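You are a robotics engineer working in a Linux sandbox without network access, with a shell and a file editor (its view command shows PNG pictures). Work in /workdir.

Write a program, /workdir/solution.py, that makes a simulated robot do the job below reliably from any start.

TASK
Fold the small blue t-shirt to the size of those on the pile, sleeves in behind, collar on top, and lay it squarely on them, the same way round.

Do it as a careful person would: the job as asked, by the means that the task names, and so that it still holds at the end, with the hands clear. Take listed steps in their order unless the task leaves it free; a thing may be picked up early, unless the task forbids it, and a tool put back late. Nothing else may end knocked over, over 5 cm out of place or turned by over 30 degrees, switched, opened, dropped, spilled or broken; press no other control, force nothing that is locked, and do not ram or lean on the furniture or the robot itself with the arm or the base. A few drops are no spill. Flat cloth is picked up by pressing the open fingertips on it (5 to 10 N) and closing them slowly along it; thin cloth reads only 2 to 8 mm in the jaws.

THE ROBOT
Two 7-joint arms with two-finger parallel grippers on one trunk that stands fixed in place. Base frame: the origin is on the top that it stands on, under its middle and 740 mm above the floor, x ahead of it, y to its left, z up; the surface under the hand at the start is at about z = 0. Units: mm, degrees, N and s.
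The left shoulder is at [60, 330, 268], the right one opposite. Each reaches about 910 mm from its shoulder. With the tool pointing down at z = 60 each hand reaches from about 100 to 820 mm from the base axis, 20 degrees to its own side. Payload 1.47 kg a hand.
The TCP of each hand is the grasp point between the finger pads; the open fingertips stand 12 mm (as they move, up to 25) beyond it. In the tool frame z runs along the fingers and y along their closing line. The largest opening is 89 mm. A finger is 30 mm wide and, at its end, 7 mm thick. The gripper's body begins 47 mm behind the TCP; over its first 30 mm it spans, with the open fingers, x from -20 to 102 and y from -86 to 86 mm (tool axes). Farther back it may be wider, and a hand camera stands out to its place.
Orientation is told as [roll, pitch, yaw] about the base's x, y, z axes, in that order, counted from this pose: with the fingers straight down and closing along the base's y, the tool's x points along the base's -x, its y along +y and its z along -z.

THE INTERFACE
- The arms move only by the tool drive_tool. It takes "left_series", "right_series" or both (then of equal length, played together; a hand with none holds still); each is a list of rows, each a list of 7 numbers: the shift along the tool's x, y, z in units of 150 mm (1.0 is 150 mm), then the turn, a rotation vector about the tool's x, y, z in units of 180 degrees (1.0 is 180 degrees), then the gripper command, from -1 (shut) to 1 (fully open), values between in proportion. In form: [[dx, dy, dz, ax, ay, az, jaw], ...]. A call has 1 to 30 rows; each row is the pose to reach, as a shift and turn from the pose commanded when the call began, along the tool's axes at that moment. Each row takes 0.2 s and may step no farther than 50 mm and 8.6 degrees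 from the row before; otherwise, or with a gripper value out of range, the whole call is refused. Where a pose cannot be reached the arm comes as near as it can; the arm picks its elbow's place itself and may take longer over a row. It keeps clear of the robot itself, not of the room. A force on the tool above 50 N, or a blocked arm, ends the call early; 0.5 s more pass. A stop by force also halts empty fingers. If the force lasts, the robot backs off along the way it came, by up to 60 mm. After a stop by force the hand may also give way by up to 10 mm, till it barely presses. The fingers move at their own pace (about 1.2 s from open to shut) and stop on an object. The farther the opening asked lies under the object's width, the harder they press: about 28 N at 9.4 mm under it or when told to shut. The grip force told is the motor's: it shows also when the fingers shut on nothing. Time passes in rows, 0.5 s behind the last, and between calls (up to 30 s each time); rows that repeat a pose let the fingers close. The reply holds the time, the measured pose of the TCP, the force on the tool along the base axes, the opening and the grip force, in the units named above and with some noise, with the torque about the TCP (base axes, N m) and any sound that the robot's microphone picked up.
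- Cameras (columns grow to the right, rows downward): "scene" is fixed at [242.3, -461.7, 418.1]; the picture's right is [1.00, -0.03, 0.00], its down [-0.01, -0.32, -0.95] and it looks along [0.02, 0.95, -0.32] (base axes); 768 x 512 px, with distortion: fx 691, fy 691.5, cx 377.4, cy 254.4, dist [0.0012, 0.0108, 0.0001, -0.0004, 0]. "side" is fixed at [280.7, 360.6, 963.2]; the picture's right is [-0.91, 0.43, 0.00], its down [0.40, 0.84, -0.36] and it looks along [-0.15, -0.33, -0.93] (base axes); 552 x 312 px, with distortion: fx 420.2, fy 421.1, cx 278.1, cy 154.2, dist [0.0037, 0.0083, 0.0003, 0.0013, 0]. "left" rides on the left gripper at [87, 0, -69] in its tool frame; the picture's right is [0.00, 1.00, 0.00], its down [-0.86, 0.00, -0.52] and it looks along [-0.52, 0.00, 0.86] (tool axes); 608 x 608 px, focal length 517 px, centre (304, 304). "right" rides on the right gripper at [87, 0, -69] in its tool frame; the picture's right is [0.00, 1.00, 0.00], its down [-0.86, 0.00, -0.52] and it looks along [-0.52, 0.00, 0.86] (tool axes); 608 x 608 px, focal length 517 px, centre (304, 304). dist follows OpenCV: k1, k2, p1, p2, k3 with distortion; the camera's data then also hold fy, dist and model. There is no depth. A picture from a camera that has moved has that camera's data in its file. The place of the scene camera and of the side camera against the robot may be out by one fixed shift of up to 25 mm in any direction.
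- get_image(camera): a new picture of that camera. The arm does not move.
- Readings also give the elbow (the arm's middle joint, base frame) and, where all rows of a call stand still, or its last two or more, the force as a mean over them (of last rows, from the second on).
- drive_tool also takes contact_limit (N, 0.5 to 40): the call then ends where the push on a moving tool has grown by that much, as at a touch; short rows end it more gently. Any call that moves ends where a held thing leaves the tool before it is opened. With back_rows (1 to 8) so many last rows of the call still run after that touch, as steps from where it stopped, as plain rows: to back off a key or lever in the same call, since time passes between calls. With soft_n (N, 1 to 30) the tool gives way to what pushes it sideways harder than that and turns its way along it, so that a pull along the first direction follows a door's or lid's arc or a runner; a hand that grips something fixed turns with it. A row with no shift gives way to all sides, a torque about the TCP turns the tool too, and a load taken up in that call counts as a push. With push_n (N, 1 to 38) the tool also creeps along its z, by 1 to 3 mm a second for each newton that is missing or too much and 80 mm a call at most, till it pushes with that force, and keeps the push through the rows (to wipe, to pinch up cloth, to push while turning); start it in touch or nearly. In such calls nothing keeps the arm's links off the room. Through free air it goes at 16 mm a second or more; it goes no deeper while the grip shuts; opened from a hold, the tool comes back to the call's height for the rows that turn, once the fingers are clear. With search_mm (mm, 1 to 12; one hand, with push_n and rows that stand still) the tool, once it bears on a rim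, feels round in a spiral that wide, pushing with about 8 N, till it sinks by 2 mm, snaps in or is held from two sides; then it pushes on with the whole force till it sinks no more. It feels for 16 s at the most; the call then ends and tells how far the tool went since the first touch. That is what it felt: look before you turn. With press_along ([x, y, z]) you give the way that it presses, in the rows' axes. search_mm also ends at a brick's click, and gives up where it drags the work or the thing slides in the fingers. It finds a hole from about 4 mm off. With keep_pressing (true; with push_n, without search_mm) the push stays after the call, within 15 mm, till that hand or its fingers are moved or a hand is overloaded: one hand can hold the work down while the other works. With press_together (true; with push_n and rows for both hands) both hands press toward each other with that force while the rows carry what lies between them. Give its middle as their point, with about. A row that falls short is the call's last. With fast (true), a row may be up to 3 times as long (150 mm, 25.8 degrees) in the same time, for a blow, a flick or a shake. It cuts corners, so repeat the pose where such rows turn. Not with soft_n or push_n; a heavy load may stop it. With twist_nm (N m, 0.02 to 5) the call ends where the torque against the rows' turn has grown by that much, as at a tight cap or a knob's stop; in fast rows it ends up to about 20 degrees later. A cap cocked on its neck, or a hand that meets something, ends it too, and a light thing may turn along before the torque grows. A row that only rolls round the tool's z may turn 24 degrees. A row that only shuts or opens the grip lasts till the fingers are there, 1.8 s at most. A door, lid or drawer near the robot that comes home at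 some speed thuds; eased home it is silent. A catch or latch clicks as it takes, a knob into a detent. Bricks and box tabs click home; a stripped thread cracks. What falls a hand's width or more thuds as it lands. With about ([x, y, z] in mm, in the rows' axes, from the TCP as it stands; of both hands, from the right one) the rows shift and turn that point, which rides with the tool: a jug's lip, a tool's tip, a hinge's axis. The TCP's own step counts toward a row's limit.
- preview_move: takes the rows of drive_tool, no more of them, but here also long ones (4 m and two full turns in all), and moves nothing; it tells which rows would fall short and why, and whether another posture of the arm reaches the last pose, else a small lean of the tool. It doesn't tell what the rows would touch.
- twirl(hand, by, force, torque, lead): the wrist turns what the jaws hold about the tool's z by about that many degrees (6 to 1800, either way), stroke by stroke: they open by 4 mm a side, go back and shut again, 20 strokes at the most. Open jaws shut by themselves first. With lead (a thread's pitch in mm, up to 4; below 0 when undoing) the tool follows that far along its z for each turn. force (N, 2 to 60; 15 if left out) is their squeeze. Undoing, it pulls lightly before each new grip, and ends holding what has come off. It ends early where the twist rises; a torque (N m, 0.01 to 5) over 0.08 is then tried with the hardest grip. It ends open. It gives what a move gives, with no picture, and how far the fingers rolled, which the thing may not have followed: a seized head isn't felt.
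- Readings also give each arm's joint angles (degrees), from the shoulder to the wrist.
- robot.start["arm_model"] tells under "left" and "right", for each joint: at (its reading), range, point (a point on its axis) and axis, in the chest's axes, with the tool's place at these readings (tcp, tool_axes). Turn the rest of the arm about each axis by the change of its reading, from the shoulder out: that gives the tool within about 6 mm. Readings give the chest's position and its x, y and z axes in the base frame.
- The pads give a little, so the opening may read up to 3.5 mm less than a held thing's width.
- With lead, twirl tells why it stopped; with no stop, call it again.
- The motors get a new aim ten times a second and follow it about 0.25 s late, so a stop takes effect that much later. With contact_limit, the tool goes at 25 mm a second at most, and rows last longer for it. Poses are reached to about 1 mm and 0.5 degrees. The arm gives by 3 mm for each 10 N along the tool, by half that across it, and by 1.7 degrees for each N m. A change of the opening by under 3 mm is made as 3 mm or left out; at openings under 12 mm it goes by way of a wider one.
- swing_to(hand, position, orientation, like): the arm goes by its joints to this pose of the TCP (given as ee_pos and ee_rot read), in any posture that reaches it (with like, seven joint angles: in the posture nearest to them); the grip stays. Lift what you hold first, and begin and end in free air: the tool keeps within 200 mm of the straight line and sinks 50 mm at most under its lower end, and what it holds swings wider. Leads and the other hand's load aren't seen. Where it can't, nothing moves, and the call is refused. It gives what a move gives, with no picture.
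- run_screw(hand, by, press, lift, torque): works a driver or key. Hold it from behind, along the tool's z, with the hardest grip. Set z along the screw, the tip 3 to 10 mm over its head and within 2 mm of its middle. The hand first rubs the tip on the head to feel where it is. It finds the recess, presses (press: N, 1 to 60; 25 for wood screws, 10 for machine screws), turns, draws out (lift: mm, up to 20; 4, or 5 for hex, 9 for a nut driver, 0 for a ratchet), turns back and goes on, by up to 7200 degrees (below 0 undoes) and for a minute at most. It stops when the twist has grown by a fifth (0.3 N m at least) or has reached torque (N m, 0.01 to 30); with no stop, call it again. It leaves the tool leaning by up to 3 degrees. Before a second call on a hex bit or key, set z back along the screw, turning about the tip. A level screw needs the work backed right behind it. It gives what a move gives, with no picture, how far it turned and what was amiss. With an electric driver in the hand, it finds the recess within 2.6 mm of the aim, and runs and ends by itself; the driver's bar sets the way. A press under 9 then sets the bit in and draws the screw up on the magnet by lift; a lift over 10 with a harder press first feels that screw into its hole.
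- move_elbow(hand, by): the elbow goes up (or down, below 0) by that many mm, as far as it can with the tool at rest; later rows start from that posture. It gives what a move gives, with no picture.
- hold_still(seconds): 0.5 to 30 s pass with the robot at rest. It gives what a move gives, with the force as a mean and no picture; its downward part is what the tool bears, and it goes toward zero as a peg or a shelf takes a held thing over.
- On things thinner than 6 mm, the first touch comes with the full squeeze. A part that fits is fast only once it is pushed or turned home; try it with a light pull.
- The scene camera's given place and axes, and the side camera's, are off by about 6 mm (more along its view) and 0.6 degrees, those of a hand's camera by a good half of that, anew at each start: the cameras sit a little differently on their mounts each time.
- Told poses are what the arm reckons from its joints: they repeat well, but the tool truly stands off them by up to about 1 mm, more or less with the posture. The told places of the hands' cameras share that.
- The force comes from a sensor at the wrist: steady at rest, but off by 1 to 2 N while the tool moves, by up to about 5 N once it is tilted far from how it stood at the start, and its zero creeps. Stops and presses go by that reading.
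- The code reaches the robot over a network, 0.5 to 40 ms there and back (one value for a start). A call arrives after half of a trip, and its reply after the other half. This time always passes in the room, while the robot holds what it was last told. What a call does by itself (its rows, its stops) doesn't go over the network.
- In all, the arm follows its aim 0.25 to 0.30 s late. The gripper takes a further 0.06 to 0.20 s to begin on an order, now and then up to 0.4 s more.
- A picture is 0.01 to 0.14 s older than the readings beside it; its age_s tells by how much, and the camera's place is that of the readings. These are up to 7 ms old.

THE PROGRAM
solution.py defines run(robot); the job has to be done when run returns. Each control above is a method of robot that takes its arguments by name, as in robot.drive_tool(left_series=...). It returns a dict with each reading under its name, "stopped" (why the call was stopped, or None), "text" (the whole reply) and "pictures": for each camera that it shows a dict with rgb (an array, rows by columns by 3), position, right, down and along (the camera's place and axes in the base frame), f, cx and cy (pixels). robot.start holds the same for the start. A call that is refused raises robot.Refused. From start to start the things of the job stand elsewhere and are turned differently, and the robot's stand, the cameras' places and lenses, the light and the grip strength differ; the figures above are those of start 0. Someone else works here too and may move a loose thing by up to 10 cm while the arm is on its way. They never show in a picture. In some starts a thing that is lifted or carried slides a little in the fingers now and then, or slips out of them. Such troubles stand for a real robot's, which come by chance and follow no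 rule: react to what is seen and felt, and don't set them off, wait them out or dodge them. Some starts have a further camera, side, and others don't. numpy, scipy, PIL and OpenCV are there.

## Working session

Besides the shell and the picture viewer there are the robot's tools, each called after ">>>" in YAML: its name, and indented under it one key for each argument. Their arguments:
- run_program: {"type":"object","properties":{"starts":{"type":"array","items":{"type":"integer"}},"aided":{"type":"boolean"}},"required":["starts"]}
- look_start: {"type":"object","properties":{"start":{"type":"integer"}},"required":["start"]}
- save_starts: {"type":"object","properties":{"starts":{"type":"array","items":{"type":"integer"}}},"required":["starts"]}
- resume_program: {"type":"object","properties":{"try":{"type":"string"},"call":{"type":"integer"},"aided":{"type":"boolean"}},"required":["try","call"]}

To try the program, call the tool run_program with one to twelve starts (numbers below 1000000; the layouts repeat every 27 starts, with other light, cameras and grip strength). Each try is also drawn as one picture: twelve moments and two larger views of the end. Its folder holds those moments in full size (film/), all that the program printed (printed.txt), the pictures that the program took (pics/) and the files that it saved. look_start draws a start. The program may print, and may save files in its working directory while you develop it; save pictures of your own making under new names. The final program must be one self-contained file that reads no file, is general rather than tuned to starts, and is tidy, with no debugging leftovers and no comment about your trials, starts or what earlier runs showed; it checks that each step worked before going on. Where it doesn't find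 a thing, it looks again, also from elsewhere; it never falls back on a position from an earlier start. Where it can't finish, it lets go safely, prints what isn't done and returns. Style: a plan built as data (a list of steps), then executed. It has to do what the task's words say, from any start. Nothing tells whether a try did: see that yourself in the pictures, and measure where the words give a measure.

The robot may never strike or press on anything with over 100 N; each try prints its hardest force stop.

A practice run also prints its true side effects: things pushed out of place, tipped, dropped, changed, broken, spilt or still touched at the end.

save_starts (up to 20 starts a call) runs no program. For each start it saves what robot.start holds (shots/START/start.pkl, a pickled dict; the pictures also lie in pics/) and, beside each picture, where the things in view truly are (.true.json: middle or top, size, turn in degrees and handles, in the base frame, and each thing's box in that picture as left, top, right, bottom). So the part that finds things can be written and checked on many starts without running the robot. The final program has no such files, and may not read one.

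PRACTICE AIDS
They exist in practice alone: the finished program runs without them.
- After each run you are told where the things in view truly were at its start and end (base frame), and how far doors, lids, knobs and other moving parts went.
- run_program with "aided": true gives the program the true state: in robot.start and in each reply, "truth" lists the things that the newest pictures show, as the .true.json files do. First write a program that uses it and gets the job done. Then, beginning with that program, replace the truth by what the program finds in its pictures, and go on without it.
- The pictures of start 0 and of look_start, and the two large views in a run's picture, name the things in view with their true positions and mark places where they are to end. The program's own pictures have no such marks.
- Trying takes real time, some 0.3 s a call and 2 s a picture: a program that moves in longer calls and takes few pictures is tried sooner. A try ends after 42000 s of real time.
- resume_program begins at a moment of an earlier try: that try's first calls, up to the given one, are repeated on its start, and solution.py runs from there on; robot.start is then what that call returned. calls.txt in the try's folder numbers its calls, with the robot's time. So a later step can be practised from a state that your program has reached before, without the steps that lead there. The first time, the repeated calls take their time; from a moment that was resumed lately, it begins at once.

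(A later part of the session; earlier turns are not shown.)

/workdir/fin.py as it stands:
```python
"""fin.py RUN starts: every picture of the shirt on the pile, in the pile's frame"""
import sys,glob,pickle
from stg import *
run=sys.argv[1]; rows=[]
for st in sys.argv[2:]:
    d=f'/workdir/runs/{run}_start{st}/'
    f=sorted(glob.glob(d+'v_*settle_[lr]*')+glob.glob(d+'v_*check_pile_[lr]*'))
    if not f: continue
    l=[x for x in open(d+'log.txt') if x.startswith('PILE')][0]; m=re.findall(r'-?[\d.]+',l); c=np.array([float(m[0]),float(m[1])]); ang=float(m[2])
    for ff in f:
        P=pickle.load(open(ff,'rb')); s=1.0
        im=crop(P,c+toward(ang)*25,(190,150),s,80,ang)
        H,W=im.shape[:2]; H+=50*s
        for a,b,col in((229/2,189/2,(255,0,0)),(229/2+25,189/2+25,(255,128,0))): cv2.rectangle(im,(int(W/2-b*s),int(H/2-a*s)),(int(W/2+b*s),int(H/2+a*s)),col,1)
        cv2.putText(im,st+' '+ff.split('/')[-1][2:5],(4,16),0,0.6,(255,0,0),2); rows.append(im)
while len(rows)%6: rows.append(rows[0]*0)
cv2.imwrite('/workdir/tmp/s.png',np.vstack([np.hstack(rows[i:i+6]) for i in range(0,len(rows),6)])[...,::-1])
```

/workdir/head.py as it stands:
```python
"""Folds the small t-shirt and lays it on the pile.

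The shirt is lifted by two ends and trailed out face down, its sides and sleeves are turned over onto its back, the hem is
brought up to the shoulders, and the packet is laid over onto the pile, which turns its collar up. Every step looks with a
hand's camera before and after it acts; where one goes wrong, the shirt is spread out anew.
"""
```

>>> run_program:
  starts: [159,160,161,162,163,164,165,166,555,582,560,549]

```text
start 159: the program ran to its end; ended at 504 s after 327 calls; force stops 0; side effects: none; picture: runs/023_start159/film.png
truly, at the start (base frame, mm): small blue t-shirt middle [325.0, 50.0, 26.0], its own corners (two of the hem, then the upper outer ends) [[342.0, 40.0, 1.0], [318.0, 103.0, 1.0], [303.0, 142.0, 5.0], [378.0, -34.0, 1.0]], the middle of its top edge [344.0, 163.0, 1.0], 24% lying open; folded blue t-shirt middle [363.0, -308.0, 52.0], turned -77.0 degrees; folded blue t-shirt middle [368.0, -299.0, 31.0], turned -76.0 degrees; folded blue t-shirt middle [364.0, -305.0, 10.0], turned -79.0 degrees
truly, at the end (base frame, mm): small blue t-shirt middle [350.0, -313.0, 76.0], its own corners (two of the hem, then the upper outer ends) [[435.0, -219.0, 69.0], [455.0, -330.0, 71.0], [398.0, -357.0, 79.0], [386.0, -335.0, 72.0]], the middle of its top edge [458.0, -293.0, 64.0], 29% lying open; folded blue t-shirt middle [363.0, -308.0, 52.0], turned -77.0 degrees

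start 160: the program ran to its end; ended at 764 s after 484 calls; force stops 0; side effects: none; picture: runs/023_start160/film.png
truly, at the start (base frame, mm): small blue t-shirt middle [323.0, -122.0, 26.0], its own corners (two of the hem, then the upper outer ends) [[340.0, -130.0, 1.0], [308.0, -71.0, 1.0], [288.0, -34.0, 5.0], [386.0, -198.0, 1.0]], the middle of its top edge [327.0, -8.0, 1.0], 24% lying open; folded blue t-shirt middle [349.0, -503.0, 52.0], turned -67.0 degrees; folded blue t-shirt middle [352.0, -500.0, 31.0], turned -65.0 degrees; folded blue t-shirt middle [350.0, -506.0, 10.0], turned -68.0 degrees; clothes basket middle [454.0, 310.0, 25.0], turned -90.0 degrees
truly, at the end (base frame, mm): small blue t-shirt middle [321.0, -514.0, 76.0], its own corners (two of the hem, then the upper outer ends) [[356.0, -405.0, 71.0], [430.0, -544.0, 68.0], [344.0, -464.0, 80.0], [316.0, -472.0, 78.0]], the middle of its top edge [438.0, -466.0, 64.0], 29% lying open

start 161: the program ran to its end; ended at 241 s after 139 calls; force stops 0; side effects: none; picture: runs/023_start161/film.png
truly, at the start (base frame, mm): small blue t-shirt middle [345.0, 76.0, 26.0], its own corners (two of the hem, then the upper outer ends) [[359.0, 63.0, 1.0], [348.0, 130.0, 1.0], [341.0, 171.0, 5.0], [379.0, -16.0, 1.0]], the middle of its top edge [387.0, 183.0, 1.0], 24% lying open; folded blue t-shirt middle [312.0, -250.0, 52.0], turned -82.0 degrees; folded blue t-shirt middle [319.0, -239.0, 31.0], turned -81.0 degrees; clothes basket middle [454.0, 610.0, 25.0], turned -90.0 degrees; folded blue t-shirt middle [314.0, -247.0, 10.0], turned -84.0 degrees
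truly, at the end (base frame, mm): small blue t-shirt middle [298.0, -253.0, 77.0], its own corners (two of the hem, then the upper outer ends) [[402.0, -205.0, 70.0], [390.0, -268.0, 74.0], [324.0, -225.0, 80.0], [331.0, -282.0, 85.0]], the middle of its top edge [414.0, -249.0, 65.0], 27% lying open; folded blue t-shirt middle [312.0, -250.0, 52.0], turned -82.0 degrees

start 162: the program ran to its end; ended at 817 s after 473 calls; force stops 3, the hardest at 64 N; side effects: none; picture: runs/023_start162/film.png
truly, at the start (base frame, mm): small blue t-shirt middle [292.0, 147.0, 26.0], its own corners (two of the hem, then the upper outer ends) [[309.0, 139.0, 1.0], [279.0, 199.0, 1.0], [260.0, 237.0, 5.0], [353.0, 70.0, 1.0]], the middle of its top edge [299.0, 262.0, 1.0], 24% lying open; folded blue t-shirt middle [315.0, -107.0, 52.0], turned -70.0 degrees; folded blue t-shirt middle [318.0, -103.0, 31.0], turned -68.0 degrees; folded blue t-shirt middle [316.0, -109.0, 10.0], turned -71.0 degrees; clothes basket middle [354.0, 660.0, 25.0], turned -90.0 degrees; washing powder box middle [599.0, 670.0, 65.0], turned -85.0 degrees
truly, at the end (base frame, mm): small blue t-shirt middle [309.0, -100.0, 74.0], its own corners (two of the hem, then the upper outer ends) [[374.0, 21.0, 62.0], [430.0, -125.0, 73.0], [357.0, -138.0, 77.0], [334.0, -63.0, 83.0]], the middle of its top edge [417.0, -65.0, 64.0], 30% lying open

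start 163: the program ran to its end; ended at 641 s after 407 calls; force stops 2, the hardest at 66 N; side effects: none; picture: runs/023_start163/film.png
truly, at the start (base frame, mm): small blue t-shirt middle [250.0, -51.0, 26.0], its own corners (two of the hem, then the upper outer ends) [[269.0, -52.0, 1.0], [219.0, -8.0, 1.0], [187.0, 20.0, 5.0], [335.0, -100.0, 1.0]], the middle of its top edge [214.0, 58.0, 1.0], 24% lying open; folded blue t-shirt middle [369.0, -292.0, 52.0], turned -72.0 degrees; folded blue t-shirt middle [373.0, -286.0, 31.0], turned -70.0 degrees; folded blue t-shirt middle [370.0, -292.0, 10.0], turned -73.0 degrees
truly, at the end (base frame, mm): small blue t-shirt middle [366.0, -287.0, 76.0], its own corners (two of the hem, then the upper outer ends) [[418.0, -166.0, 61.0], [464.0, -306.0, 66.0], [394.0, -330.0, 78.0], [388.0, -265.0, 72.0]], the middle of its top edge [483.0, -261.0, 61.0], 29% lying open; folded blue t-shirt middle [369.0, -292.0, 52.0], turned -72.0 degrees

start 164: the program ran to its end; ended at 550 s after 332 calls; force stops 0; side effects: none; picture: runs/023_start164/film.png
truly, at the start (base frame, mm): small blue t-shirt middle [351.0, -131.0, 26.0], its own corners (two of the hem, then the upper outer ends) [[367.0, -141.0, 1.0], [345.0, -78.0, 1.0], [330.0, -39.0, 5.0], [402.0, -215.0, 1.0]], the middle of its top edge [372.0, -18.0, 1.0], 23% lying open; folded blue t-shirt middle [228.0, -549.0, 52.0], turned -69.0 degrees; folded blue t-shirt middle [231.0, -545.0, 31.0], turned -68.0 degrees; clothes basket middle [454.0, 310.0, 25.0], turned -90.0 degrees
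truly, at the end (base frame, mm): small blue t-shirt middle [217.0, -544.0, 78.0], its own corners (two of the hem, then the upper outer ends) [[267.0, -477.0, 64.0], [309.0, -615.0, 81.0], [264.0, -523.0, 74.0], [282.0, -539.0, 87.0]], the middle of its top edge [313.0, -494.0, 64.0], 28% lying open

start 165: the program ran to its end; ended at 846 s after 543 calls; force stops 0; side effects: none; picture: runs/023_start165/film.png
truly, at the start (base frame, mm): small blue t-shirt middle [343.0, 5.0, 26.0], its own corners (two of the hem, then the upper outer ends) [[358.0, -7.0, 1.0], [342.0, 58.0, 1.0], [331.0, 99.0, 5.0], [386.0, -84.0, 1.0]], the middle of its top edge [375.0, 115.0, 1.0], 24% lying open; washing powder box middle [699.0, 520.0, 65.0], turned -85.0 degrees; clothes basket middle [454.0, 510.0, 25.0], turned -90.0 degrees; folded blue t-shirt middle [378.0, -311.0, 52.0], turned -103.0 degrees; folded blue t-shirt middle [384.0, -314.0, 31.0], turned -102.0 degrees; folded blue t-shirt middle [377.0, -317.0, 10.0], turned -105.0 degrees
truly, at the end (base frame, mm): small blue t-shirt middle [372.0, -304.0, 75.0], its own corners (two of the hem, then the upper outer ends) [[484.0, -237.0, 57.0], [411.0, -441.0, 58.0], [415.0, -300.0, 70.0], [367.0, -356.0, 77.0]], the middle of its top edge [494.0, -303.0, 64.0], 32% lying open; folded blue t-shirt middle [378.0, -311.0, 52.0], turned -103.0 degrees

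start 166: the program ran to its end; ended at 577 s after 359 calls; force stops 1, the hardest at 50 N; side effects: none; picture: runs/023_start166/film.png
truly, at the start (base frame, mm): small blue t-shirt middle [369.0, -155.0, 26.0], its own corners (two of the hem, then the upper outer ends) [[387.0, -161.0, 1.0], [351.0, -105.0, 1.0], [328.0, -69.0, 5.0], [438.0, -226.0, 1.0]], the middle of its top edge [364.0, -40.0, 1.0], 24% lying open; folded blue t-shirt middle [276.0, -517.0, 52.0], turned -105.0 degrees; folded blue t-shirt middle [282.0, -518.0, 31.0], turned -104.0 degrees; folded blue t-shirt middle [274.0, -521.0, 10.0], turned -107.0 degrees
truly, at the end (base frame, mm): small blue t-shirt middle [258.0, -509.0, 78.0], its own corners (two of the hem, then the upper outer ends) [[373.0, -452.0, 65.0], [318.0, -568.0, 76.0], [263.0, -521.0, 71.0], [258.0, -499.0, 70.0]], the middle of its top edge [358.0, -559.0, 64.0], 27% lying open

start 555: the program ran to its end; ended at 708 s after 428 calls; force stops 2, the hardest at 66 N; side effects: none; picture: runs/023_start555/film.png
truly, at the start (base frame, mm): small blue t-shirt middle [162.0, 74.0, 26.0], its own corners (two of the hem, then the upper outer ends) [[179.0, 65.0, 1.0], [153.0, 127.0, 1.0], [136.0, 165.0, 5.0], [218.0, -7.0, 1.0]], the middle of its top edge [177.0, 188.0, 1.0], 24% lying open; folded blue t-shirt middle [280.0, -231.0, 52.0], turned -99.0 degrees; folded blue t-shirt middle [285.0, -233.0, 31.0], turned -98.0 degrees; folded blue t-shirt middle [279.0, -240.0, 10.0], turned -101.0 degrees; washing powder box middle [499.0, 520.0, 65.0], turned -85.0 degrees; clothes basket middle [254.0, 510.0, 25.0], turned -90.0 degrees
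truly, at the end (base frame, mm): small blue t-shirt middle [268.0, -223.0, 75.0], its own corners (two of the hem, then the upper outer ends) [[389.0, -143.0, 63.0], [348.0, -290.0, 69.0], [260.0, -278.0, 71.0], [290.0, -188.0, 75.0]], the middle of its top edge [385.0, -232.0, 64.0], 28% lying open; folded blue t-shirt middle [280.0, -231.0, 52.0], turned -99.0 degrees

start 582: the program ran to its end; ended at 333 s after 204 calls; force stops 0; side effects: none; picture: runs/023_start582/film.png
truly, at the start (base frame, mm): small blue t-shirt middle [162.0, 74.0, 26.0], its own corners (two of the hem, then the upper outer ends) [[179.0, 65.0, 1.0], [153.0, 127.0, 1.0], [136.0, 165.0, 5.0], [218.0, -7.0, 1.0]], the middle of its top edge [177.0, 188.0, 1.0], 24% lying open; folded blue t-shirt middle [280.0, -231.0, 52.0], turned -99.0 degrees; folded blue t-shirt middle [285.0, -233.0, 31.0], turned -98.0 degrees; folded blue t-shirt middle [279.0, -240.0, 10.0], turned -101.0 degrees; washing powder box middle [499.0, 520.0, 65.0], turned -85.0 degrees; clothes basket middle [254.0, 510.0, 25.0], turned -90.0 degrees
truly, at the end (base frame, mm): small blue t-shirt middle [252.0, -223.0, 81.0], its own corners (two of the hem, then the upper outer ends) [[304.0, -147.0, 68.0], [269.0, -302.0, 64.0], [325.0, -226.0, 65.0], [290.0, -231.0, 74.0]], the middle of its top edge [394.0, -222.0, 68.0], 29% lying open; folded blue t-shirt middle [280.0, -231.0, 52.0], turned -99.0 degrees

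start 560: the program ran to its end; ended at 248 s after 153 calls; force stops 0; side effects: none; picture: runs/023_start560/film.png
truly, at the start (base frame, mm): small blue t-shirt middle [444.0, 148.0, 26.0], its own corners (two of the hem, then the upper outer ends) [[454.0, 132.0, 1.0], [463.0, 198.0, 1.0], [468.0, 240.0, 5.0], [451.0, 50.0, 1.0]], the middle of its top edge [515.0, 239.0, 1.0], 24% lying open; folded blue t-shirt middle [236.0, -215.0, 52.0], turned -155.0 degrees; folded blue t-shirt middle [241.0, -217.0, 31.0], turned -154.0 degrees; folded blue t-shirt middle [234.0, -213.0, 10.0], turned -157.0 degrees
truly, at the end (base frame, mm): small blue t-shirt middle [237.0, -201.0, 77.0], its own corners (two of the hem, then the upper outer ends) [[335.0, -250.0, 65.0], [241.0, -305.0, 73.0], [270.0, -208.0, 89.0], [246.0, -258.0, 68.0]], the middle of its top edge [286.0, -314.0, 64.0], 29% lying open; folded blue t-shirt middle [236.0, -215.0, 52.0], turned -155.0 degrees

start 549: the program ran to its end; ended at 256 s after 163 calls; force stops 0; side effects: none; picture: runs/023_start549/film.png
truly, at the start (base frame, mm): small blue t-shirt middle [403.0, 135.0, 26.0], its own corners (two of the hem, then the upper outer ends) [[420.0, 127.0, 1.0], [388.0, 186.0, 1.0], [367.0, 223.0, 5.0], [466.0, 59.0, 1.0]], the middle of its top edge [406.0, 250.0, 1.0], 24% lying open; folded blue t-shirt middle [435.0, -130.0, 52.0], turned -111.0 degrees; folded blue t-shirt middle [440.0, -128.0, 31.0], turned -110.0 degrees; clothes basket middle [454.0, 660.0, 25.0], turned -90.0 degrees; folded blue t-shirt middle [432.0, -130.0, 10.0], turned -112.0 degrees; washing powder box middle [699.0, 670.0, 65.0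], turned -85.0 degrees
truly, at the end (base frame, mm): small blue t-shirt middle [431.0, -124.0, 77.0], its own corners (two of the hem, then the upper outer ends) [[505.0, -97.0, 68.0], [476.0, -188.0, 67.0], [419.0, -160.0, 78.0], [465.0, -75.0, 78.0]], the middle of its top edge [550.0, -182.0, 46.0], 30% lying open
```

```bash
cd /workdir && mkdir -p old12 && cp head.py base.py top.py plan.py folds.py job.py old12/ && for s in 159 160 161 162 163 164 165 166 555 582 560 549; do echo "=== $s"; grep -E '^(PILE|SETBACK|MISS|AGAIN|HOOKED|GENTLY|PULL|PACKET|OFF|FINAL|SITE|Not done|CRASH)|STOP.*(passed its limit|other arm|force)' runs/023_start$s/log.txt | cut -c1-230; done
```

```text
=== 159
PILE [ 362.2 -307.3] 13.536600219385134 182.08406019153486 218.8860659130644 57.11615581163039 0.9309592827668469 wall 790.0
SITE [645.3  38.8] 2 [15.8 17.5 25.  23.8]
    STOP stopped in row 5 (right hand): the force on the tool changed by as much as was asked; the commanded pose now lies on the row's line, as far along as t
    STOP stopped in row 3 (left hand): the force on the tool changed by as much as was asked; the commanded pose now lies on the row's line, as far along as th
    STOP stopped in row 4 (right hand): the force on the tool changed by as much as was asked; the commanded pose now lies on the row's line, as far along as t
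PULL 0 {0: 25, 30: 22, 55: 18, 80: 10}
PACKET 190.0 221.0 0.93 2.6
PACKET 190.0 221.0 0.93 2.6
PACKET 192.0 217.0 0.93 3.3
PACKET 192.0 217.0 0.93 3.3
OFF [0.8 3.6]
FINAL slack 0 print 0.94 at [0.8 4.6] creases 16.0 over 23.7 [(18, 24), (14, 20), (10, 20)] wider 32 longer 9 bulges [2, 2, 4]
SETBACK draw it into place the shirt lies askew 
    STOP stopped in row 3 (right hand): the force on the tool changed by as much as was asked; the commanded pose now lies on the row's line, as far along as t
SITE [229.   96.1] 181 [25.  16.5 16.3 16.2]
    STOP stopped in row 3 (left hand): the force on the tool changed by as much as was asked; the commanded pose now lies on the row's line, as far along as th
    STOP stopped in row 3 (right hand): the force on the tool changed by as much as was asked; the commanded pose now lies on the row's line, as far along as t
PULL 0 {0: 14, 30: 20, 55: 20, 80: 20}
PACKET 188.0 221.0 0.95 2.4
PACKET 188.0 221.0 0.95 2.4
PACKET 188.0 221.0 0.95 2.4
OFF [-3.3  6.1]
FINAL slack 3 print 0.93 at [-3.3  4.7] creases 0.0 over 17.8 [(4, 6), (8, 18), (7, 9)] wider 12 longer 6 bulges [2, 6, 4]
=== 160
PILE [ 346.1 -502.9] 23.88361433443707 181.49227026513685 217.63169953139413 51.20072684304347 0.9277321085917679 wall 788.0
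SITE [ 604.8 -112.5] -15 [18.8 16.7 22.5 20. ]
    STOP stopped in row 4 (left hand): the force on the tool changed by as much as was asked; the commanded pose now lies on the row's line, as far along as th
    STOP stopped in row 3 (left hand): the force on the tool changed by as much as was asked; the commanded pose now lies on the row's line, as far along as th
    STOP stopped in row 3 (right hand): the force on the tool changed by as much as was asked; the commanded pose now lies on the row's line, as far along as t
PULL 0 {0: 16, 30: 20, 55: 21, 80: 22}
PACKET 182.0 213.0 0.95 1.1
PACKET 182.0 213.0 0.95 1.1
PACKET 182.0 221.0 0.93 3.6
PACKET 182.0 221.0 0.93 3.6
OFF [-1.5 -3.9]
FINAL slack 0 print 0.94 at [-1.5 -5.8] creases 0.0 over 21.1 [(6, 12), (-4, 2), (18, 22)] wider 2 longer 33 bulges [6, 2, 4]
SETBACK draw it into place the shirt lies askew 
    STOP stopped in row 4 (left hand): the force on the tool changed by as much as was asked; the commanded pose now lies on the row's line, as far along as th
    STOP stopped in row 3 (right hand): the force on the tool changed by as much as was asked; the commanded pose now lies on the row's line, as far along as t
    STOP stopped in row 4 (right hand): the force on the tool changed by as much as was asked; the commanded pose now lies on the row's line, as far along as t
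PULL 30 {0: 5, 30: 21, 55: 22, 80: 22}
PULL 0 {0: 21, 30: 22, 55: 22, 80: 20}
PACKET 194.0 215.0 0.94 2.4
PACKET 194.0 215.0 0.94 2.4
PACKET 184.0 227.0 0.94 5.3
PACKET 184.0 227.0 0.94 5.3
OFF [-7.3 -5.8]
FINAL slack 3 print 0.97 at [ -7.3 -10.3] creases 96.0 over 27.0 [(2, 6), (0, 2), (17, 29)] wider 2 longer 24 bulges [4, 2, 8]
SETBACK draw it into place the shirt lies askew 
    STOP stopped in row 7 (left hand): the force on the tool changed by as much as was asked; the commanded pose now lies on the row's line, as far along as th
    STOP stopped in row 4 (left hand): the force on the tool changed by as much as was asked; the commanded pose now lies on the row's line, as far along as th
    STOP stopped in row 3 (right hand): the force on the tool changed by as much as was asked; the commanded pose now lies on the row's line, as far along as t
    STOP stopped in row 6 (right hand): the force on the tool changed by as much as was asked; the commanded pose now lies on the row's line, as far along as t
PULL 0 {0: 18, 30: 21, 55: 21, 80: 20}
PACKET 182.0 211.0 0.95 6.6
PACKET 182.0 211.0 0.95 6.6
PACKET 176.0 221.0 0.95 6.6
PACKET 176.0 221.0 0.95 6.6
OFF [-10.    2.3]
FINAL slack 6 print 0.97 at [-10.    0.5] creases 84.0 over 22.9 [(-2, 10), (2, 14), (22, 24)] wider 0 longer 21 bulges [10, 12, 4]
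=== 161
PILE [ 310.4 -250.9] 7.7750305786927125 180.68454766370647 216.93672098334156 50.71032195859061 0.9265988472080265 wall 784.0
SITE [660.4 -11.9] -11 [15.8 16.2 25.  25. ]
    STOP stopped in row 4 (left hand): the force on the tool changed by as much as was asked; the commanded pose now lies on the row's line, as far along as th
    STOP stopped in row 3 (left hand): the force on the tool changed by as much as was asked; the commanded pose now lies on the row's line, as far along as th
PULL 0 {0: 21, 30: 25, 55: 18, 80: 8}
PACKET 188.0 213.0 0.91 1.0
PACKET 188.0 213.0 0.91 1.0
PACKET 190.0 211.0 0.91 3.5
PACKET 190.0 211.0 0.91 3.5
OFF [2.4 1.2]
FINAL slack 0 print 0.94 at [2.4 4.6] creases 8.0 over 7.6 [(1, 9), (3, 7), (3, 7)] wider 3 longer 4 bulges [6, 4, 4]
=== 162
PILE [ 308.1 -105.2] 21.710739178383307 180.4397075758798 215.8201377899495 46.10607146342147 0.9314239967826422 wall 684.0
SITE [541.2  54. ] -51 [-1.4  5.3 -2.5 -3.5]
    STOP stopped in row 4 (right hand): the force on the tool changed by as much as was asked; the commanded pose now lies on the row's line, as far along as t
    STOP stopped in row 1 (left hand): the force on the tool changed by as much as was asked (hand on the other arm); the commanded pose now lies on the row's 
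HOOKED
    STOP stopped in row 1 (left hand): the force on the tool passed its limit at 64 N (the readings are from after the stop) (hand on the other arm); the comma
    STOP stopped in row 1 (right hand): the force on the tool changed by as much as was asked (hand on the other arm); the commanded pose now lies on the row's
HOOKED
    STOP stopped in row 2 (right hand): the force on the tool passed its limit at 59 N (the readings are from after the stop) (hand on the other arm); the comm
    STOP stopped in row 1 (left hand): the force on the tool passed its limit at 64 N (the readings are from after the stop) (hand on the other arm); the comma
GENTLY -65
SETBACK spread the shirt out face down row 1 steps farther than a row can; nothing moved Traceback (most recent call last):
    STOP stopped in row 3 (right hand): the force on the tool changed by as much as was asked; the commanded pose now lies on the row's line, as far along as t
PULL 0 {0: 12, 30: 12, 55: 6, 80: 3}
PACKET 196.0 217.0 0.94 17.3
SETBACK fold the hem up the folded shirt is out of shape 
    STOP stopped in row 3 (right hand): the force on the tool changed by as much as was asked; the commanded pose now lies on the row's line, as far along as t
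    STOP stopped in row 3 (right hand): the force on the tool changed by as much as was asked; the commanded pose now lies on the row's line, as far along as t
    STOP stopped in row 2 (right hand): the force on the tool changed by as much as was asked; the commanded pose now lies on the row's line, as far along as t
    STOP stopped in row 2 (left hand): the force on the tool changed by as much as was asked; the commanded pose now lies on the row's line, as far along as th
    STOP stopped in row 4 (left hand): the force on the tool changed by as much as was asked; the commanded pose now lies on the row's line, as far along as th
    STOP stopped in row 3 (right hand): the force on the tool changed by as much as was asked; the commanded pose now lies on the row's line, as far along as t
SITE [167.1 304.9] 164 [25.   2.3 21.8  0. ]
    STOP stopped in row 3 (right hand): the force on the tool changed by as much as was asked; the commanded pose now lies on the row's line, as far along as t
    STOP stopped in row 3 (right hand): the force on the tool changed by as much as was asked; the commanded pose now lies on the row's line, as far along as t
    STOP stopped in row 3 (right hand): the force on the tool changed by as much as was asked; the commanded pose now lies on the row's line, as far along as t
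    STOP stopped in row 3 (left hand): the force on the tool changed by as much as was asked; the commanded pose now lies on the row's line, as far along as th
    STOP stopped in row 3 (left hand): the force on the tool changed by as much as was asked; the commanded pose now lies on the row's line, as far along as th
    STOP stopped in row 2 (left hand): the force on the tool changed by as much as was asked; the commanded pose now lies on the row's line, as far along as th
    STOP stopped in row 4 (right hand): the force on the tool changed by as much as was asked; the commanded pose now lies on the row's line, as far along as t
    STOP stopped in row 3 (left hand): the force on the tool changed by as much as was asked; the commanded pose now lies on the row's line, as far along as th
SETBACK spread the shirt out face down it does not work out 
    STOP stopped in row 2 (left hand): the force on the tool changed by as much as was asked; the commanded pose now lies on the row's line, as far along as th
    STOP stopped in row 4 (right hand): the force on the tool changed by as much as was asked; the commanded pose now lies on the row's line, as far along as t
GENTLY -1
PULL 0 {0: 1, 30: -11, 55: -42, 80: -68}
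PACKET 182.0 211.0 0.95 10.8
PACKET 182.0 211.0 0.95 10.8
PACKET 182.0 211.0 0.95 10.8
OFF [  5.5 -18.9]
FINAL slack 6 print 0.94 at [  5.5 -16.5] creases 32.0 over 17.4 [(13, 19), (-1, 1), (-5, -5)] wider 11 longer 8 bulges [6, 1, -5]
=== 163
PILE [ 364.4 -287.7] 19.700282535008007 178.87742766914002 214.34861524863848 50.70277518217421 0.9325512434245227 wall 744.0
SITE [638.  43.] 5 [15.8 18.8 25.  25. ]
    STOP stopped in row 4 (left hand): the force on the tool changed by as much as was asked; the commanded pose now lies on the row's line, as far along as th
    STOP stopped in row 3 (left hand): the force on the tool changed by as much as was asked; the commanded pose now lies on the row's line, as far along as th
    STOP stopped in row 3 (right hand): the force on the tool changed by as much as was asked; the commanded pose now lies on the row's line, as far along as t
PULL 0 {0: 24, 30: 21, 55: 12, 80: 6}
PACKET 188.0 215.0 0.94 5.4
PACKET 188.0 215.0 0.94 5.4
PACKET 188.0 219.0 0.93 4.2
PACKET 188.0 219.0 0.93 4.2
OFF [13.3 -5.7]
FINAL slack 0 print 0.96 at [13.3 -7.8] creases 0.0 over 27.2 [(21, 27), (-7, -5), (0, 2)] wider 15 longer 13 bulges [4, -5, 2]
SETBACK draw it into place the shirt lies askew 
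    STOP stopped in row 2 (left hand): the force on the tool changed by as much as was asked; the commanded pose now lies on the row's line, as far along as th
    STOP stopped in row 2 (right hand): the force on the tool changed by as much as was asked; the commanded pose now lies on the row's line, as far along as t
    STOP stopped in row 1 (left hand): the force on the tool changed by as much as was asked (hand on the other arm); the commanded pose now lies on the row's 
HOOKED
    STOP stopped in row 2 (right hand): the force on the tool passed its limit at 66 N (the readings are from after the stop) (hand on the other arm); the comm
    STOP stopped in row 1 (left hand): the force on the tool passed its limit at 62 N (the readings are from after the stop) (hand on the other arm); the comma
SITE [141.5  90.7] 185 [25.  10.  24.  21.2]
    STOP stopped in row 3 (left hand): the force on the tool changed by as much as was asked; the commanded pose now lies on the row's line, as far along as th
    STOP stopped in row 2 (right hand): the force on the tool changed by as much as was asked; the commanded pose now lies on the row's line, as far along as t
    STOP stopped in row 3 (right hand): the force on the tool changed by as much as was asked; the commanded pose now lies on the row's line, as far along as t
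    STOP stopped in row 6 (left hand): the force on the tool changed by as much as was asked; the commanded pose now lies on the row's line, as far along as th
    STOP stopped in row 3 (right hand): the force on the tool changed by as much as was asked; the commanded pose now lies on the row's line, as far along as t
    STOP stopped in row 3 (right hand): the force on the tool changed by as much as was asked; the commanded pose now lies on the row's line, as far along as t
PULL 0 {0: 12, 30: 5, 55: -8, 80: -56}
PACKET 176.0 211.0 0.96 8.3
PACKET 176.0 211.0 0.96 8.3
PACKET 176.0 211.0 0.96 8.3
OFF [ -2.7 -30.2]
FINAL slack 6 print 0.98 at [ -2.7 -27.9] creases 0.0 over 18.7 [(9, 19), (-5, -1), (-6, -4)] wider 5 longer 9 bulges [6, -1, -4]
=== 164
PILE [ 225.1 -541. ] 20.705335893941342 180.75698023198407 217.38190211159483 51.74046233836867 0.933797964653399 wall 786.0
SITE [ 616.3 -142. ] -18 [18.1 16.5 25.  25. ]
    STOP stopped in row 5 (left hand): the force on the tool changed by as much as was asked; the commanded pose now lies on the row's line, as far along as th
    STOP stopped in row 3 (left hand): the force on the tool changed by as much as was asked; the commanded pose now lies on the row's line, as far along as th
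PULL 0 {0: 22, 30: 22, 55: 22, 80: 20}
PACKET 182.0 211.0 0.94 1.2
PACKET 182.0 211.0 0.94 1.2
PACKET 182.0 225.0 0.92 4.0
PACKET 182.0 225.0 0.92 4.0
GENTLY -1
OFF [  7.7 -36.9]
FINAL slack 0 print 0.95 at [  7.7 -40.6] creases 64.0 over 19.1 [(11, 21), (-1, 3), (-7, -5)] wider 9 longer 14 bulges [8, 3, -5]
SETBACK draw it into place the shirt lies askew 
    STOP stopped in row 4 (right hand): the force on the tool changed by as much as was asked; the commanded pose now lies on the row's line, as far along as t
    STOP stopped in row 2 (left hand): the force on the tool changed by as much as was asked; the commanded pose now lies on the row's line, as far along as th
    STOP stopped in row 3 (left hand): the force on the tool changed by as much as was asked; the commanded pose now lies on the row's line, as far along as th
SITE [167. -30.] 180 [25.  16.8 25.  18.8]
    STOP stopped in row 3 (right hand): the force on the tool changed by as much as was asked; the commanded pose now lies on the row's line, as far along as t
AGAIN left
PULL 0 {0: 22, 30: 22, 55: 19, 80: 15}
PACKET 184.0 211.0 0.96 3.4
PACKET 184.0 211.0 0.96 3.4
PACKET 184.0 211.0 0.96 3.4
OFF [ 16.5 -49.6]
OFF [19.7 -5.1]
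FINAL slack 3 print 0.86 at [19.7 -2.1] creases 444.0 over 22.4 [(14, 24), (-2, 10), (-6, 4)] wider 13 longer -1 bulges [4, 10, 4]
=== 165
PILE [ 377.6 -307.4] -13.139696901338944 180.14670813822605 215.49195722264017 57.0767399338701 0.9285895203996184 wall 786.0
SITE [603.1 111.4] 16 [19.2 16.7 25.  18.1]
    STOP stopped in row 4 (right hand): the force on the tool changed by as much as was asked; the commanded pose now lies on the row's line, as far along as t
    STOP stopped in row 3 (left hand): the force on the tool changed by as much as was asked; the commanded pose now lies on the row's line, as far along as th
PULL 0 {0: 13, 30: 19, 55: 17, 80: 17}
PACKET 178.0 211.0 0.91 6.2
PACKET 178.0 211.0 0.91 6.2
PACKET 178.0 215.0 0.9 5.0
PACKET 178.0 215.0 0.9 5.0
OFF [24.6 -5.7]
FINAL slack 0 print 0.91 at [24.6 -4.8] creases 232.0 over 24.7 [(13, 25), (-3, 13), (6, 10)] wider 11 longer 25 bulges [8, 6, 4]
SETBACK draw it into place the shirt lies askew 
    STOP stopped in row 5 (left hand): the force on the tool changed by as much as was asked; the commanded pose now lies on the row's line, as far along as th
    STOP stopped in row 2 (left hand): the force on the tool changed by as much as was asked; the commanded pose now lies on the row's line, as far along as th
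    STOP stopped in row 3 (left hand): the force on the tool changed by as much as was asked; the commanded pose now lies on the row's line, as far along as th
SITE [206.7  63.8] 189 [25.  16.2 17.5 25. ]
    STOP stopped in row 4 (right hand): the force on the tool changed by as much as was asked; the commanded pose now lies on the row's line, as far along as t
    STOP stopped in row 5 (right hand): the force on the tool changed by as much as was asked; the commanded pose now lies on the row's line, as far along as t
PULL 0 {0: 20, 30: 20, 55: 17, 80: 8}
PACKET 180.0 219.0 0.96 7.7
PACKET 180.0 219.0 0.96 7.7
PACKET 180.0 219.0 0.96 7.7
OFF [14.4 16. ]
FINAL slack 3 print 0.89 at [14.4 14.4] creases 8.0 over 22.7 [(15, 17), (16, 25), (13, 15)] wider 31 longer 10 bulges [2, 4, 2]
SETBACK draw it into place the shirt is too large 
    STOP stopped in row 8 (right hand): the force on the tool changed by as much as was asked; the commanded pose now lies on the row's line, as far along as t
    STOP stopped in row 5 (right hand): the force on the tool changed by as much as was asked; the commanded pose now lies on the row's line, as far along as t
    STOP stopped in row 3 (left hand): the force on the tool changed by as much as was asked; the commanded pose now lies on the row's line, as far along as th
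    STOP stopped in row 2 (right hand): the force on the tool changed by as much as was asked; the commanded pose now lies on the row's line, as far along as t
MISS the hands do not get where they should
PULL 80 {0: 6, 30: 11, 55: 11, 80: 16}
PULL 0 {0: 16, 30: 17, 55: 14, 80: 8}
PACKET 202.0 207.0 0.96 11.1
PACKET 202.0 207.0 0.96 11.1
PACKET 196.0 209.0 0.97 11.7
PACKET 196.0 209.0 0.97 11.7
OFF [ 20.8 -25.3]
FINAL slack 6 print 0.92 at [ 20.8 -21.9] creases 8.0 over 24.6 [(15, 21), (15, 27), (-1, 3)] wider 30 longer 10 bulges [6, 14, 3]
SETBACK draw it into place the shirt is too large 
Not done: draw it into place.
=== 166
PILE [ 279.5 -515.8] -14.13077400155974 181.2799054865995 218.01021722736263 50.612269475025585 0.9257892992417663 wall 786.0
SITE [ 608.4 -114.1] -15 [17.2 17.8 22.5 25. ]
    STOP stopped in row 4 (right hand): the force on the tool changed by as much as was asked; the commanded pose now lies on the row's line, as far along as t
    STOP stopped in row 3 (right hand): the force on the tool changed by as much as was asked; the commanded pose now lies on the row's line, as far along as t
PULL 0 {0: 22, 30: 22, 55: 20, 80: 19}
PACKET 174.0 219.0 0.93 4.7
PACKET 174.0 219.0 0.93 4.7
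PACKET 174.0 209.0 0.94 1.9
PACKET 174.0 209.0 0.94 1.9
OFF [ -5.9 -33.1]
FINAL slack 0 print 0.96 at [ -5.9 -28.6] creases 0.0 over 25.1 [(-6, 2), (4, 26), (-7, -5)] wider -2 longer 14 bulges [2, 14, -5]
SETBACK draw it into place the shirt lies askew 
    STOP stopped in row 4 (left hand): the force on the tool changed by as much as was asked; the commanded pose now lies on the row's line, as far along as th
    STOP stopped in row 2 (left hand): the force on the tool changed by as much as was asked; the commanded pose now lies on the row's line, as far along as th
    STOP stopped in row 2 (right hand): the force on the tool changed by as much as was asked; the commanded pose now lies on the row's line, as far along as t
SITE [167. -30.] 180 [25.  16.8 25.  21.2]
    STOP stopped in row 4 (right hand): the force on the tool changed by as much as was asked; the commanded pose now lies on the row's line, as far along as t
    STOP stopped in row 3 (left hand): the force on the tool passed its limit at 50 N (the readings are from after the stop); the commanded pose is now the mea
SETBACK fold one side and its sleeve in stopped in row 3 (left hand): the force on the tool passed its limit at 50 N (the readings are from after the stop); the commanded pose is now the measured one 
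    STOP stopped in row 3 (right hand): the force on the tool changed by as much as was asked; the commanded pose now lies on the row's line, as far along as t
    STOP stopped in row 5 (right hand): the force on the tool changed by as much as was asked; the commanded pose now lies on the row's line, as far along as t
PULL 0 {0: 21, 30: 22, 55: 22, 80: 22}
PACKET 172.0 211.0 0.97 14.9
PACKET 172.0 211.0 0.97 14.9
PACKET 176.0 213.0 0.95 9.7
PACKET 176.0 213.0 0.95 9.7
OFF [-20.8 -45.2]
OFF [-13.4   0.7]
FINAL slack 6 print 0.92 at [-13.4   3.4] creases 440.0 over 10.1 [(4, 12), (6, 6), (0, 4)] wider 10 longer -3 bulges [10, 2, 4]
=== 555
PILE [ 279.1 -223.9] -8.773039213935114 179.49392707141814 214.33763535723165 53.69973681610361 0.9259648214036214 wall 588.0
SITE [496.4 138.8] 15 [14.6 -9.2 13.4  8.5]
    STOP stopped in row 3 (right hand): the force on the tool changed by as much as was asked; the commanded pose now lies on the row's line, as far along as t
    STOP stopped in row 3 (right hand): the force on the tool changed by as much as was asked; the commanded pose now lies on the row's line, as far along as t
SITE [ 82.8 144.6] 160 [ 23.  -12.   -3.8  18.6]
    STOP stopped in row 3 (right hand): the force on the tool changed by as much as was asked; the commanded pose now lies on the row's line, as far along as t
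    STOP stopped in row 3 (left hand): the force on the tool changed by as much as was asked; the commanded pose now lies on the row's line, as far along as th
    STOP stopped in row 4 (right hand): the force on the tool changed by as much as was asked; the commanded pose now lies on the row's line, as far along as t
    STOP stopped in row 1 (left hand): the force on the tool changed by as much as was asked (hand on the other arm); the commanded pose now lies on the row's 
HOOKED
    STOP stopped in row 2 (right hand): the force on the tool passed its limit at 66 N (the readings are from after the stop) (hand on the other arm); the comm
    STOP stopped in row 1 (left hand): the force on the tool passed its limit at 55 N (the readings are from after the stop) (hand on the other arm); the comma
    STOP stopped in row 3 (right hand): the force on the tool changed by as much as was asked; the commanded pose now lies on the row's line, as far along as t
PULL 0 {0: -7, 30: -18, 55: -17, 80: -56}
PULL 0 {0: -8, 30: -18, 55: -58, 80: -127}
PACKET 190.0 215.0 0.9 4.5
PACKET 190.0 215.0 0.9 4.5
PACKET 192.0 217.0 0.92 8.3
PACKET 192.0 217.0 0.92 8.3
OFF [ -3.3 -12.4]
FINAL slack 0 print 0.94 at [ -3.3 -13.8] creases 264.0 over 19.5 [(9, 15), (15, 21), (3, 7)] wider 25 longer 16 bulges [8, 6, 5]
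SETBACK draw it into place the shirt is too large 
    STOP stopped in row 4 (right hand): the force on the tool changed by as much as was asked; the commanded pose now lies on the row's line, as far along as t
    STOP stopped in row 4 (right hand): the force on the tool changed by as much as was asked; the commanded pose now lies on the row's line, as far along as t
    STOP stopped in row 5 (left hand): the force on the tool changed by as much as was asked; the commanded pose now lies on the row's line, as far along as th
    STOP stopped in row 2 (left hand): the force on the tool changed by as much as was asked; the commanded pose now lies on the row's line, as far along as th
    STOP stopped in row 4 (left hand): the force on the tool changed by as much as was asked; the commanded pose now lies on the row's line, as far along as th
PULL 0 {0: -16, 30: -8, 55: -9, 80: -50}
PULL 0 {0: -2, 30: -12, 55: -54, 80: -122}
PACKET 180.0 215.0 0.92 4.6
PACKET 180.0 215.0 0.92 4.6
PACKET 176.0 207.0 0.92 3.9
PACKET 176.0 207.0 0.92 3.9
OFF [  2.5 -12.3]
FINAL slack 6 print 0.89 at [ 2.5 -8.8] creases 300.0 over 13.2 [(7, 15), (-3, 3), (-3, 1)] wider 4 longer 4 bulges [6, 3, 1]
=== 582
PILE [ 275.6 -230.3] -8.799105634305937 179.71659876922575 214.942364955031 55.065056535712586 0.927496654536297 wall 584.0
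SITE [493.9 155.1] 17 [ 2.7 -9.  12.2  2.5]
    STOP stopped in row 4 (left hand): the force on the tool changed by as much as was asked; the commanded pose now lies on the row's line, as far along as th
    STOP stopped in row 3 (left hand): the force on the tool changed by as much as was asked; the commanded pose now lies on the row's line, as far along as th
PULL 30 {0: -21, 30: -8, 55: -17, 80: -83}
PULL 0 {0: -15, 30: -11, 55: -55, 80: -125}
PULL 0 {0: -14, 30: -69, 55: -135, 80: -202}
MISS the fingers catch no cloth
PULL 0 {0: -10, 30: -53, 55: -118, 80: -185}
PACKET 174.0 209.0 0.98 10.7
PACKET 174.0 209.0 0.98 10.7
PACKET 172.0 223.0 0.96 9.3
PACKET 172.0 223.0 0.96 9.3
OFF [10.2  2. ]
FINAL slack 0 print 0.92 at [10.2 -1.8] creases 16.0 over 20.8 [(8, 11), (-6, 3), (19, 21)] wider 2 longer 32 bulges [2, 3, 4]
=== 560
PILE [ 235.2 -212.7] -64.35469352060076 178.85167861429898 216.07578475835177 51.95355343639693 0.9377543112273664 wall 786.0
SITE [673.7 -14.8] -18 [13.6 13.  18.7 13.7]
    STOP stopped in row 5 (right hand): the force on the tool changed by as much as was asked; the commanded pose now lies on the row's line, as far along as t
    STOP stopped in row 2 (left hand): the force on the tool changed by as much as was asked; the commanded pose now lies on the row's line, as far along as th
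PULL 55 {0: 3, 30: 14, 55: 16, 80: 9}
PULL 0 {0: 15, 30: 6, 55: -46, 80: -114}
PACKET 186.0 217.0 0.93 -0.3
PACKET 186.0 217.0 0.93 -0.3
PACKET 186.0 221.0 0.93 3.6
PACKET 186.0 221.0 0.93 3.6
OFF [ 3.6 -3.3]
FINAL slack 0 print 0.91 at [ 3.6 -5.5] creases 92.0 over 15.7 [(8, 16), (-2, 4), (4, 8)] wider 7 longer 17 bulges [4, 4, 4]
=== 549
PILE [ 435.3 -126.8] -19.171739742256054 178.36703420250518 216.7257537979432 59.461628395563764 0.927859134889255 wall 786.0
SITE [652.9 241.7] -11 [ 5.1  8.8  0.  18.5]
    STOP stopped in row 4 (left hand): the force on the tool changed by as much as was asked; the commanded pose now lies on the row's line, as far along as th
    STOP stopped in row 3 (left hand): the force on the tool changed by as much as was asked; the commanded pose now lies on the row's line, as far along as th
    STOP stopped in row 3 (right hand): the force on the tool changed by as much as was asked; the commanded pose now lies on the row's line, as far along as t
PULL 30 {0: 3, 30: 16, 55: 12, 80: 9}
PULL 0 {0: 12, 30: 15, 55: 10, 80: 4}
PACKET 190.0 209.0 0.93 4.1
PACKET 190.0 209.0 0.93 4.1
PACKET 186.0 219.0 0.93 2.3
PACKET 186.0 219.0 0.93 2.3
OFF [ -5.1 -31.1]
FINAL slack 0 print 0.96 at [ -5.1 -32.9] creases 176.0 over 14.8 [(2, 12), (4, 8), (-2, 0)] wider 5 longer 13 bulges [6, 2, 0]
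```

```bash
cd /workdir && rm -f tmp/s.png && python3 fin.py 023 159 160 161 162 163 164 165 166 555 582 560 549; ls -la tmp/s.png
```

```text
-rw-r--r-- 1 agent agent 4140686 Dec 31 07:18 tmp/s.png
```

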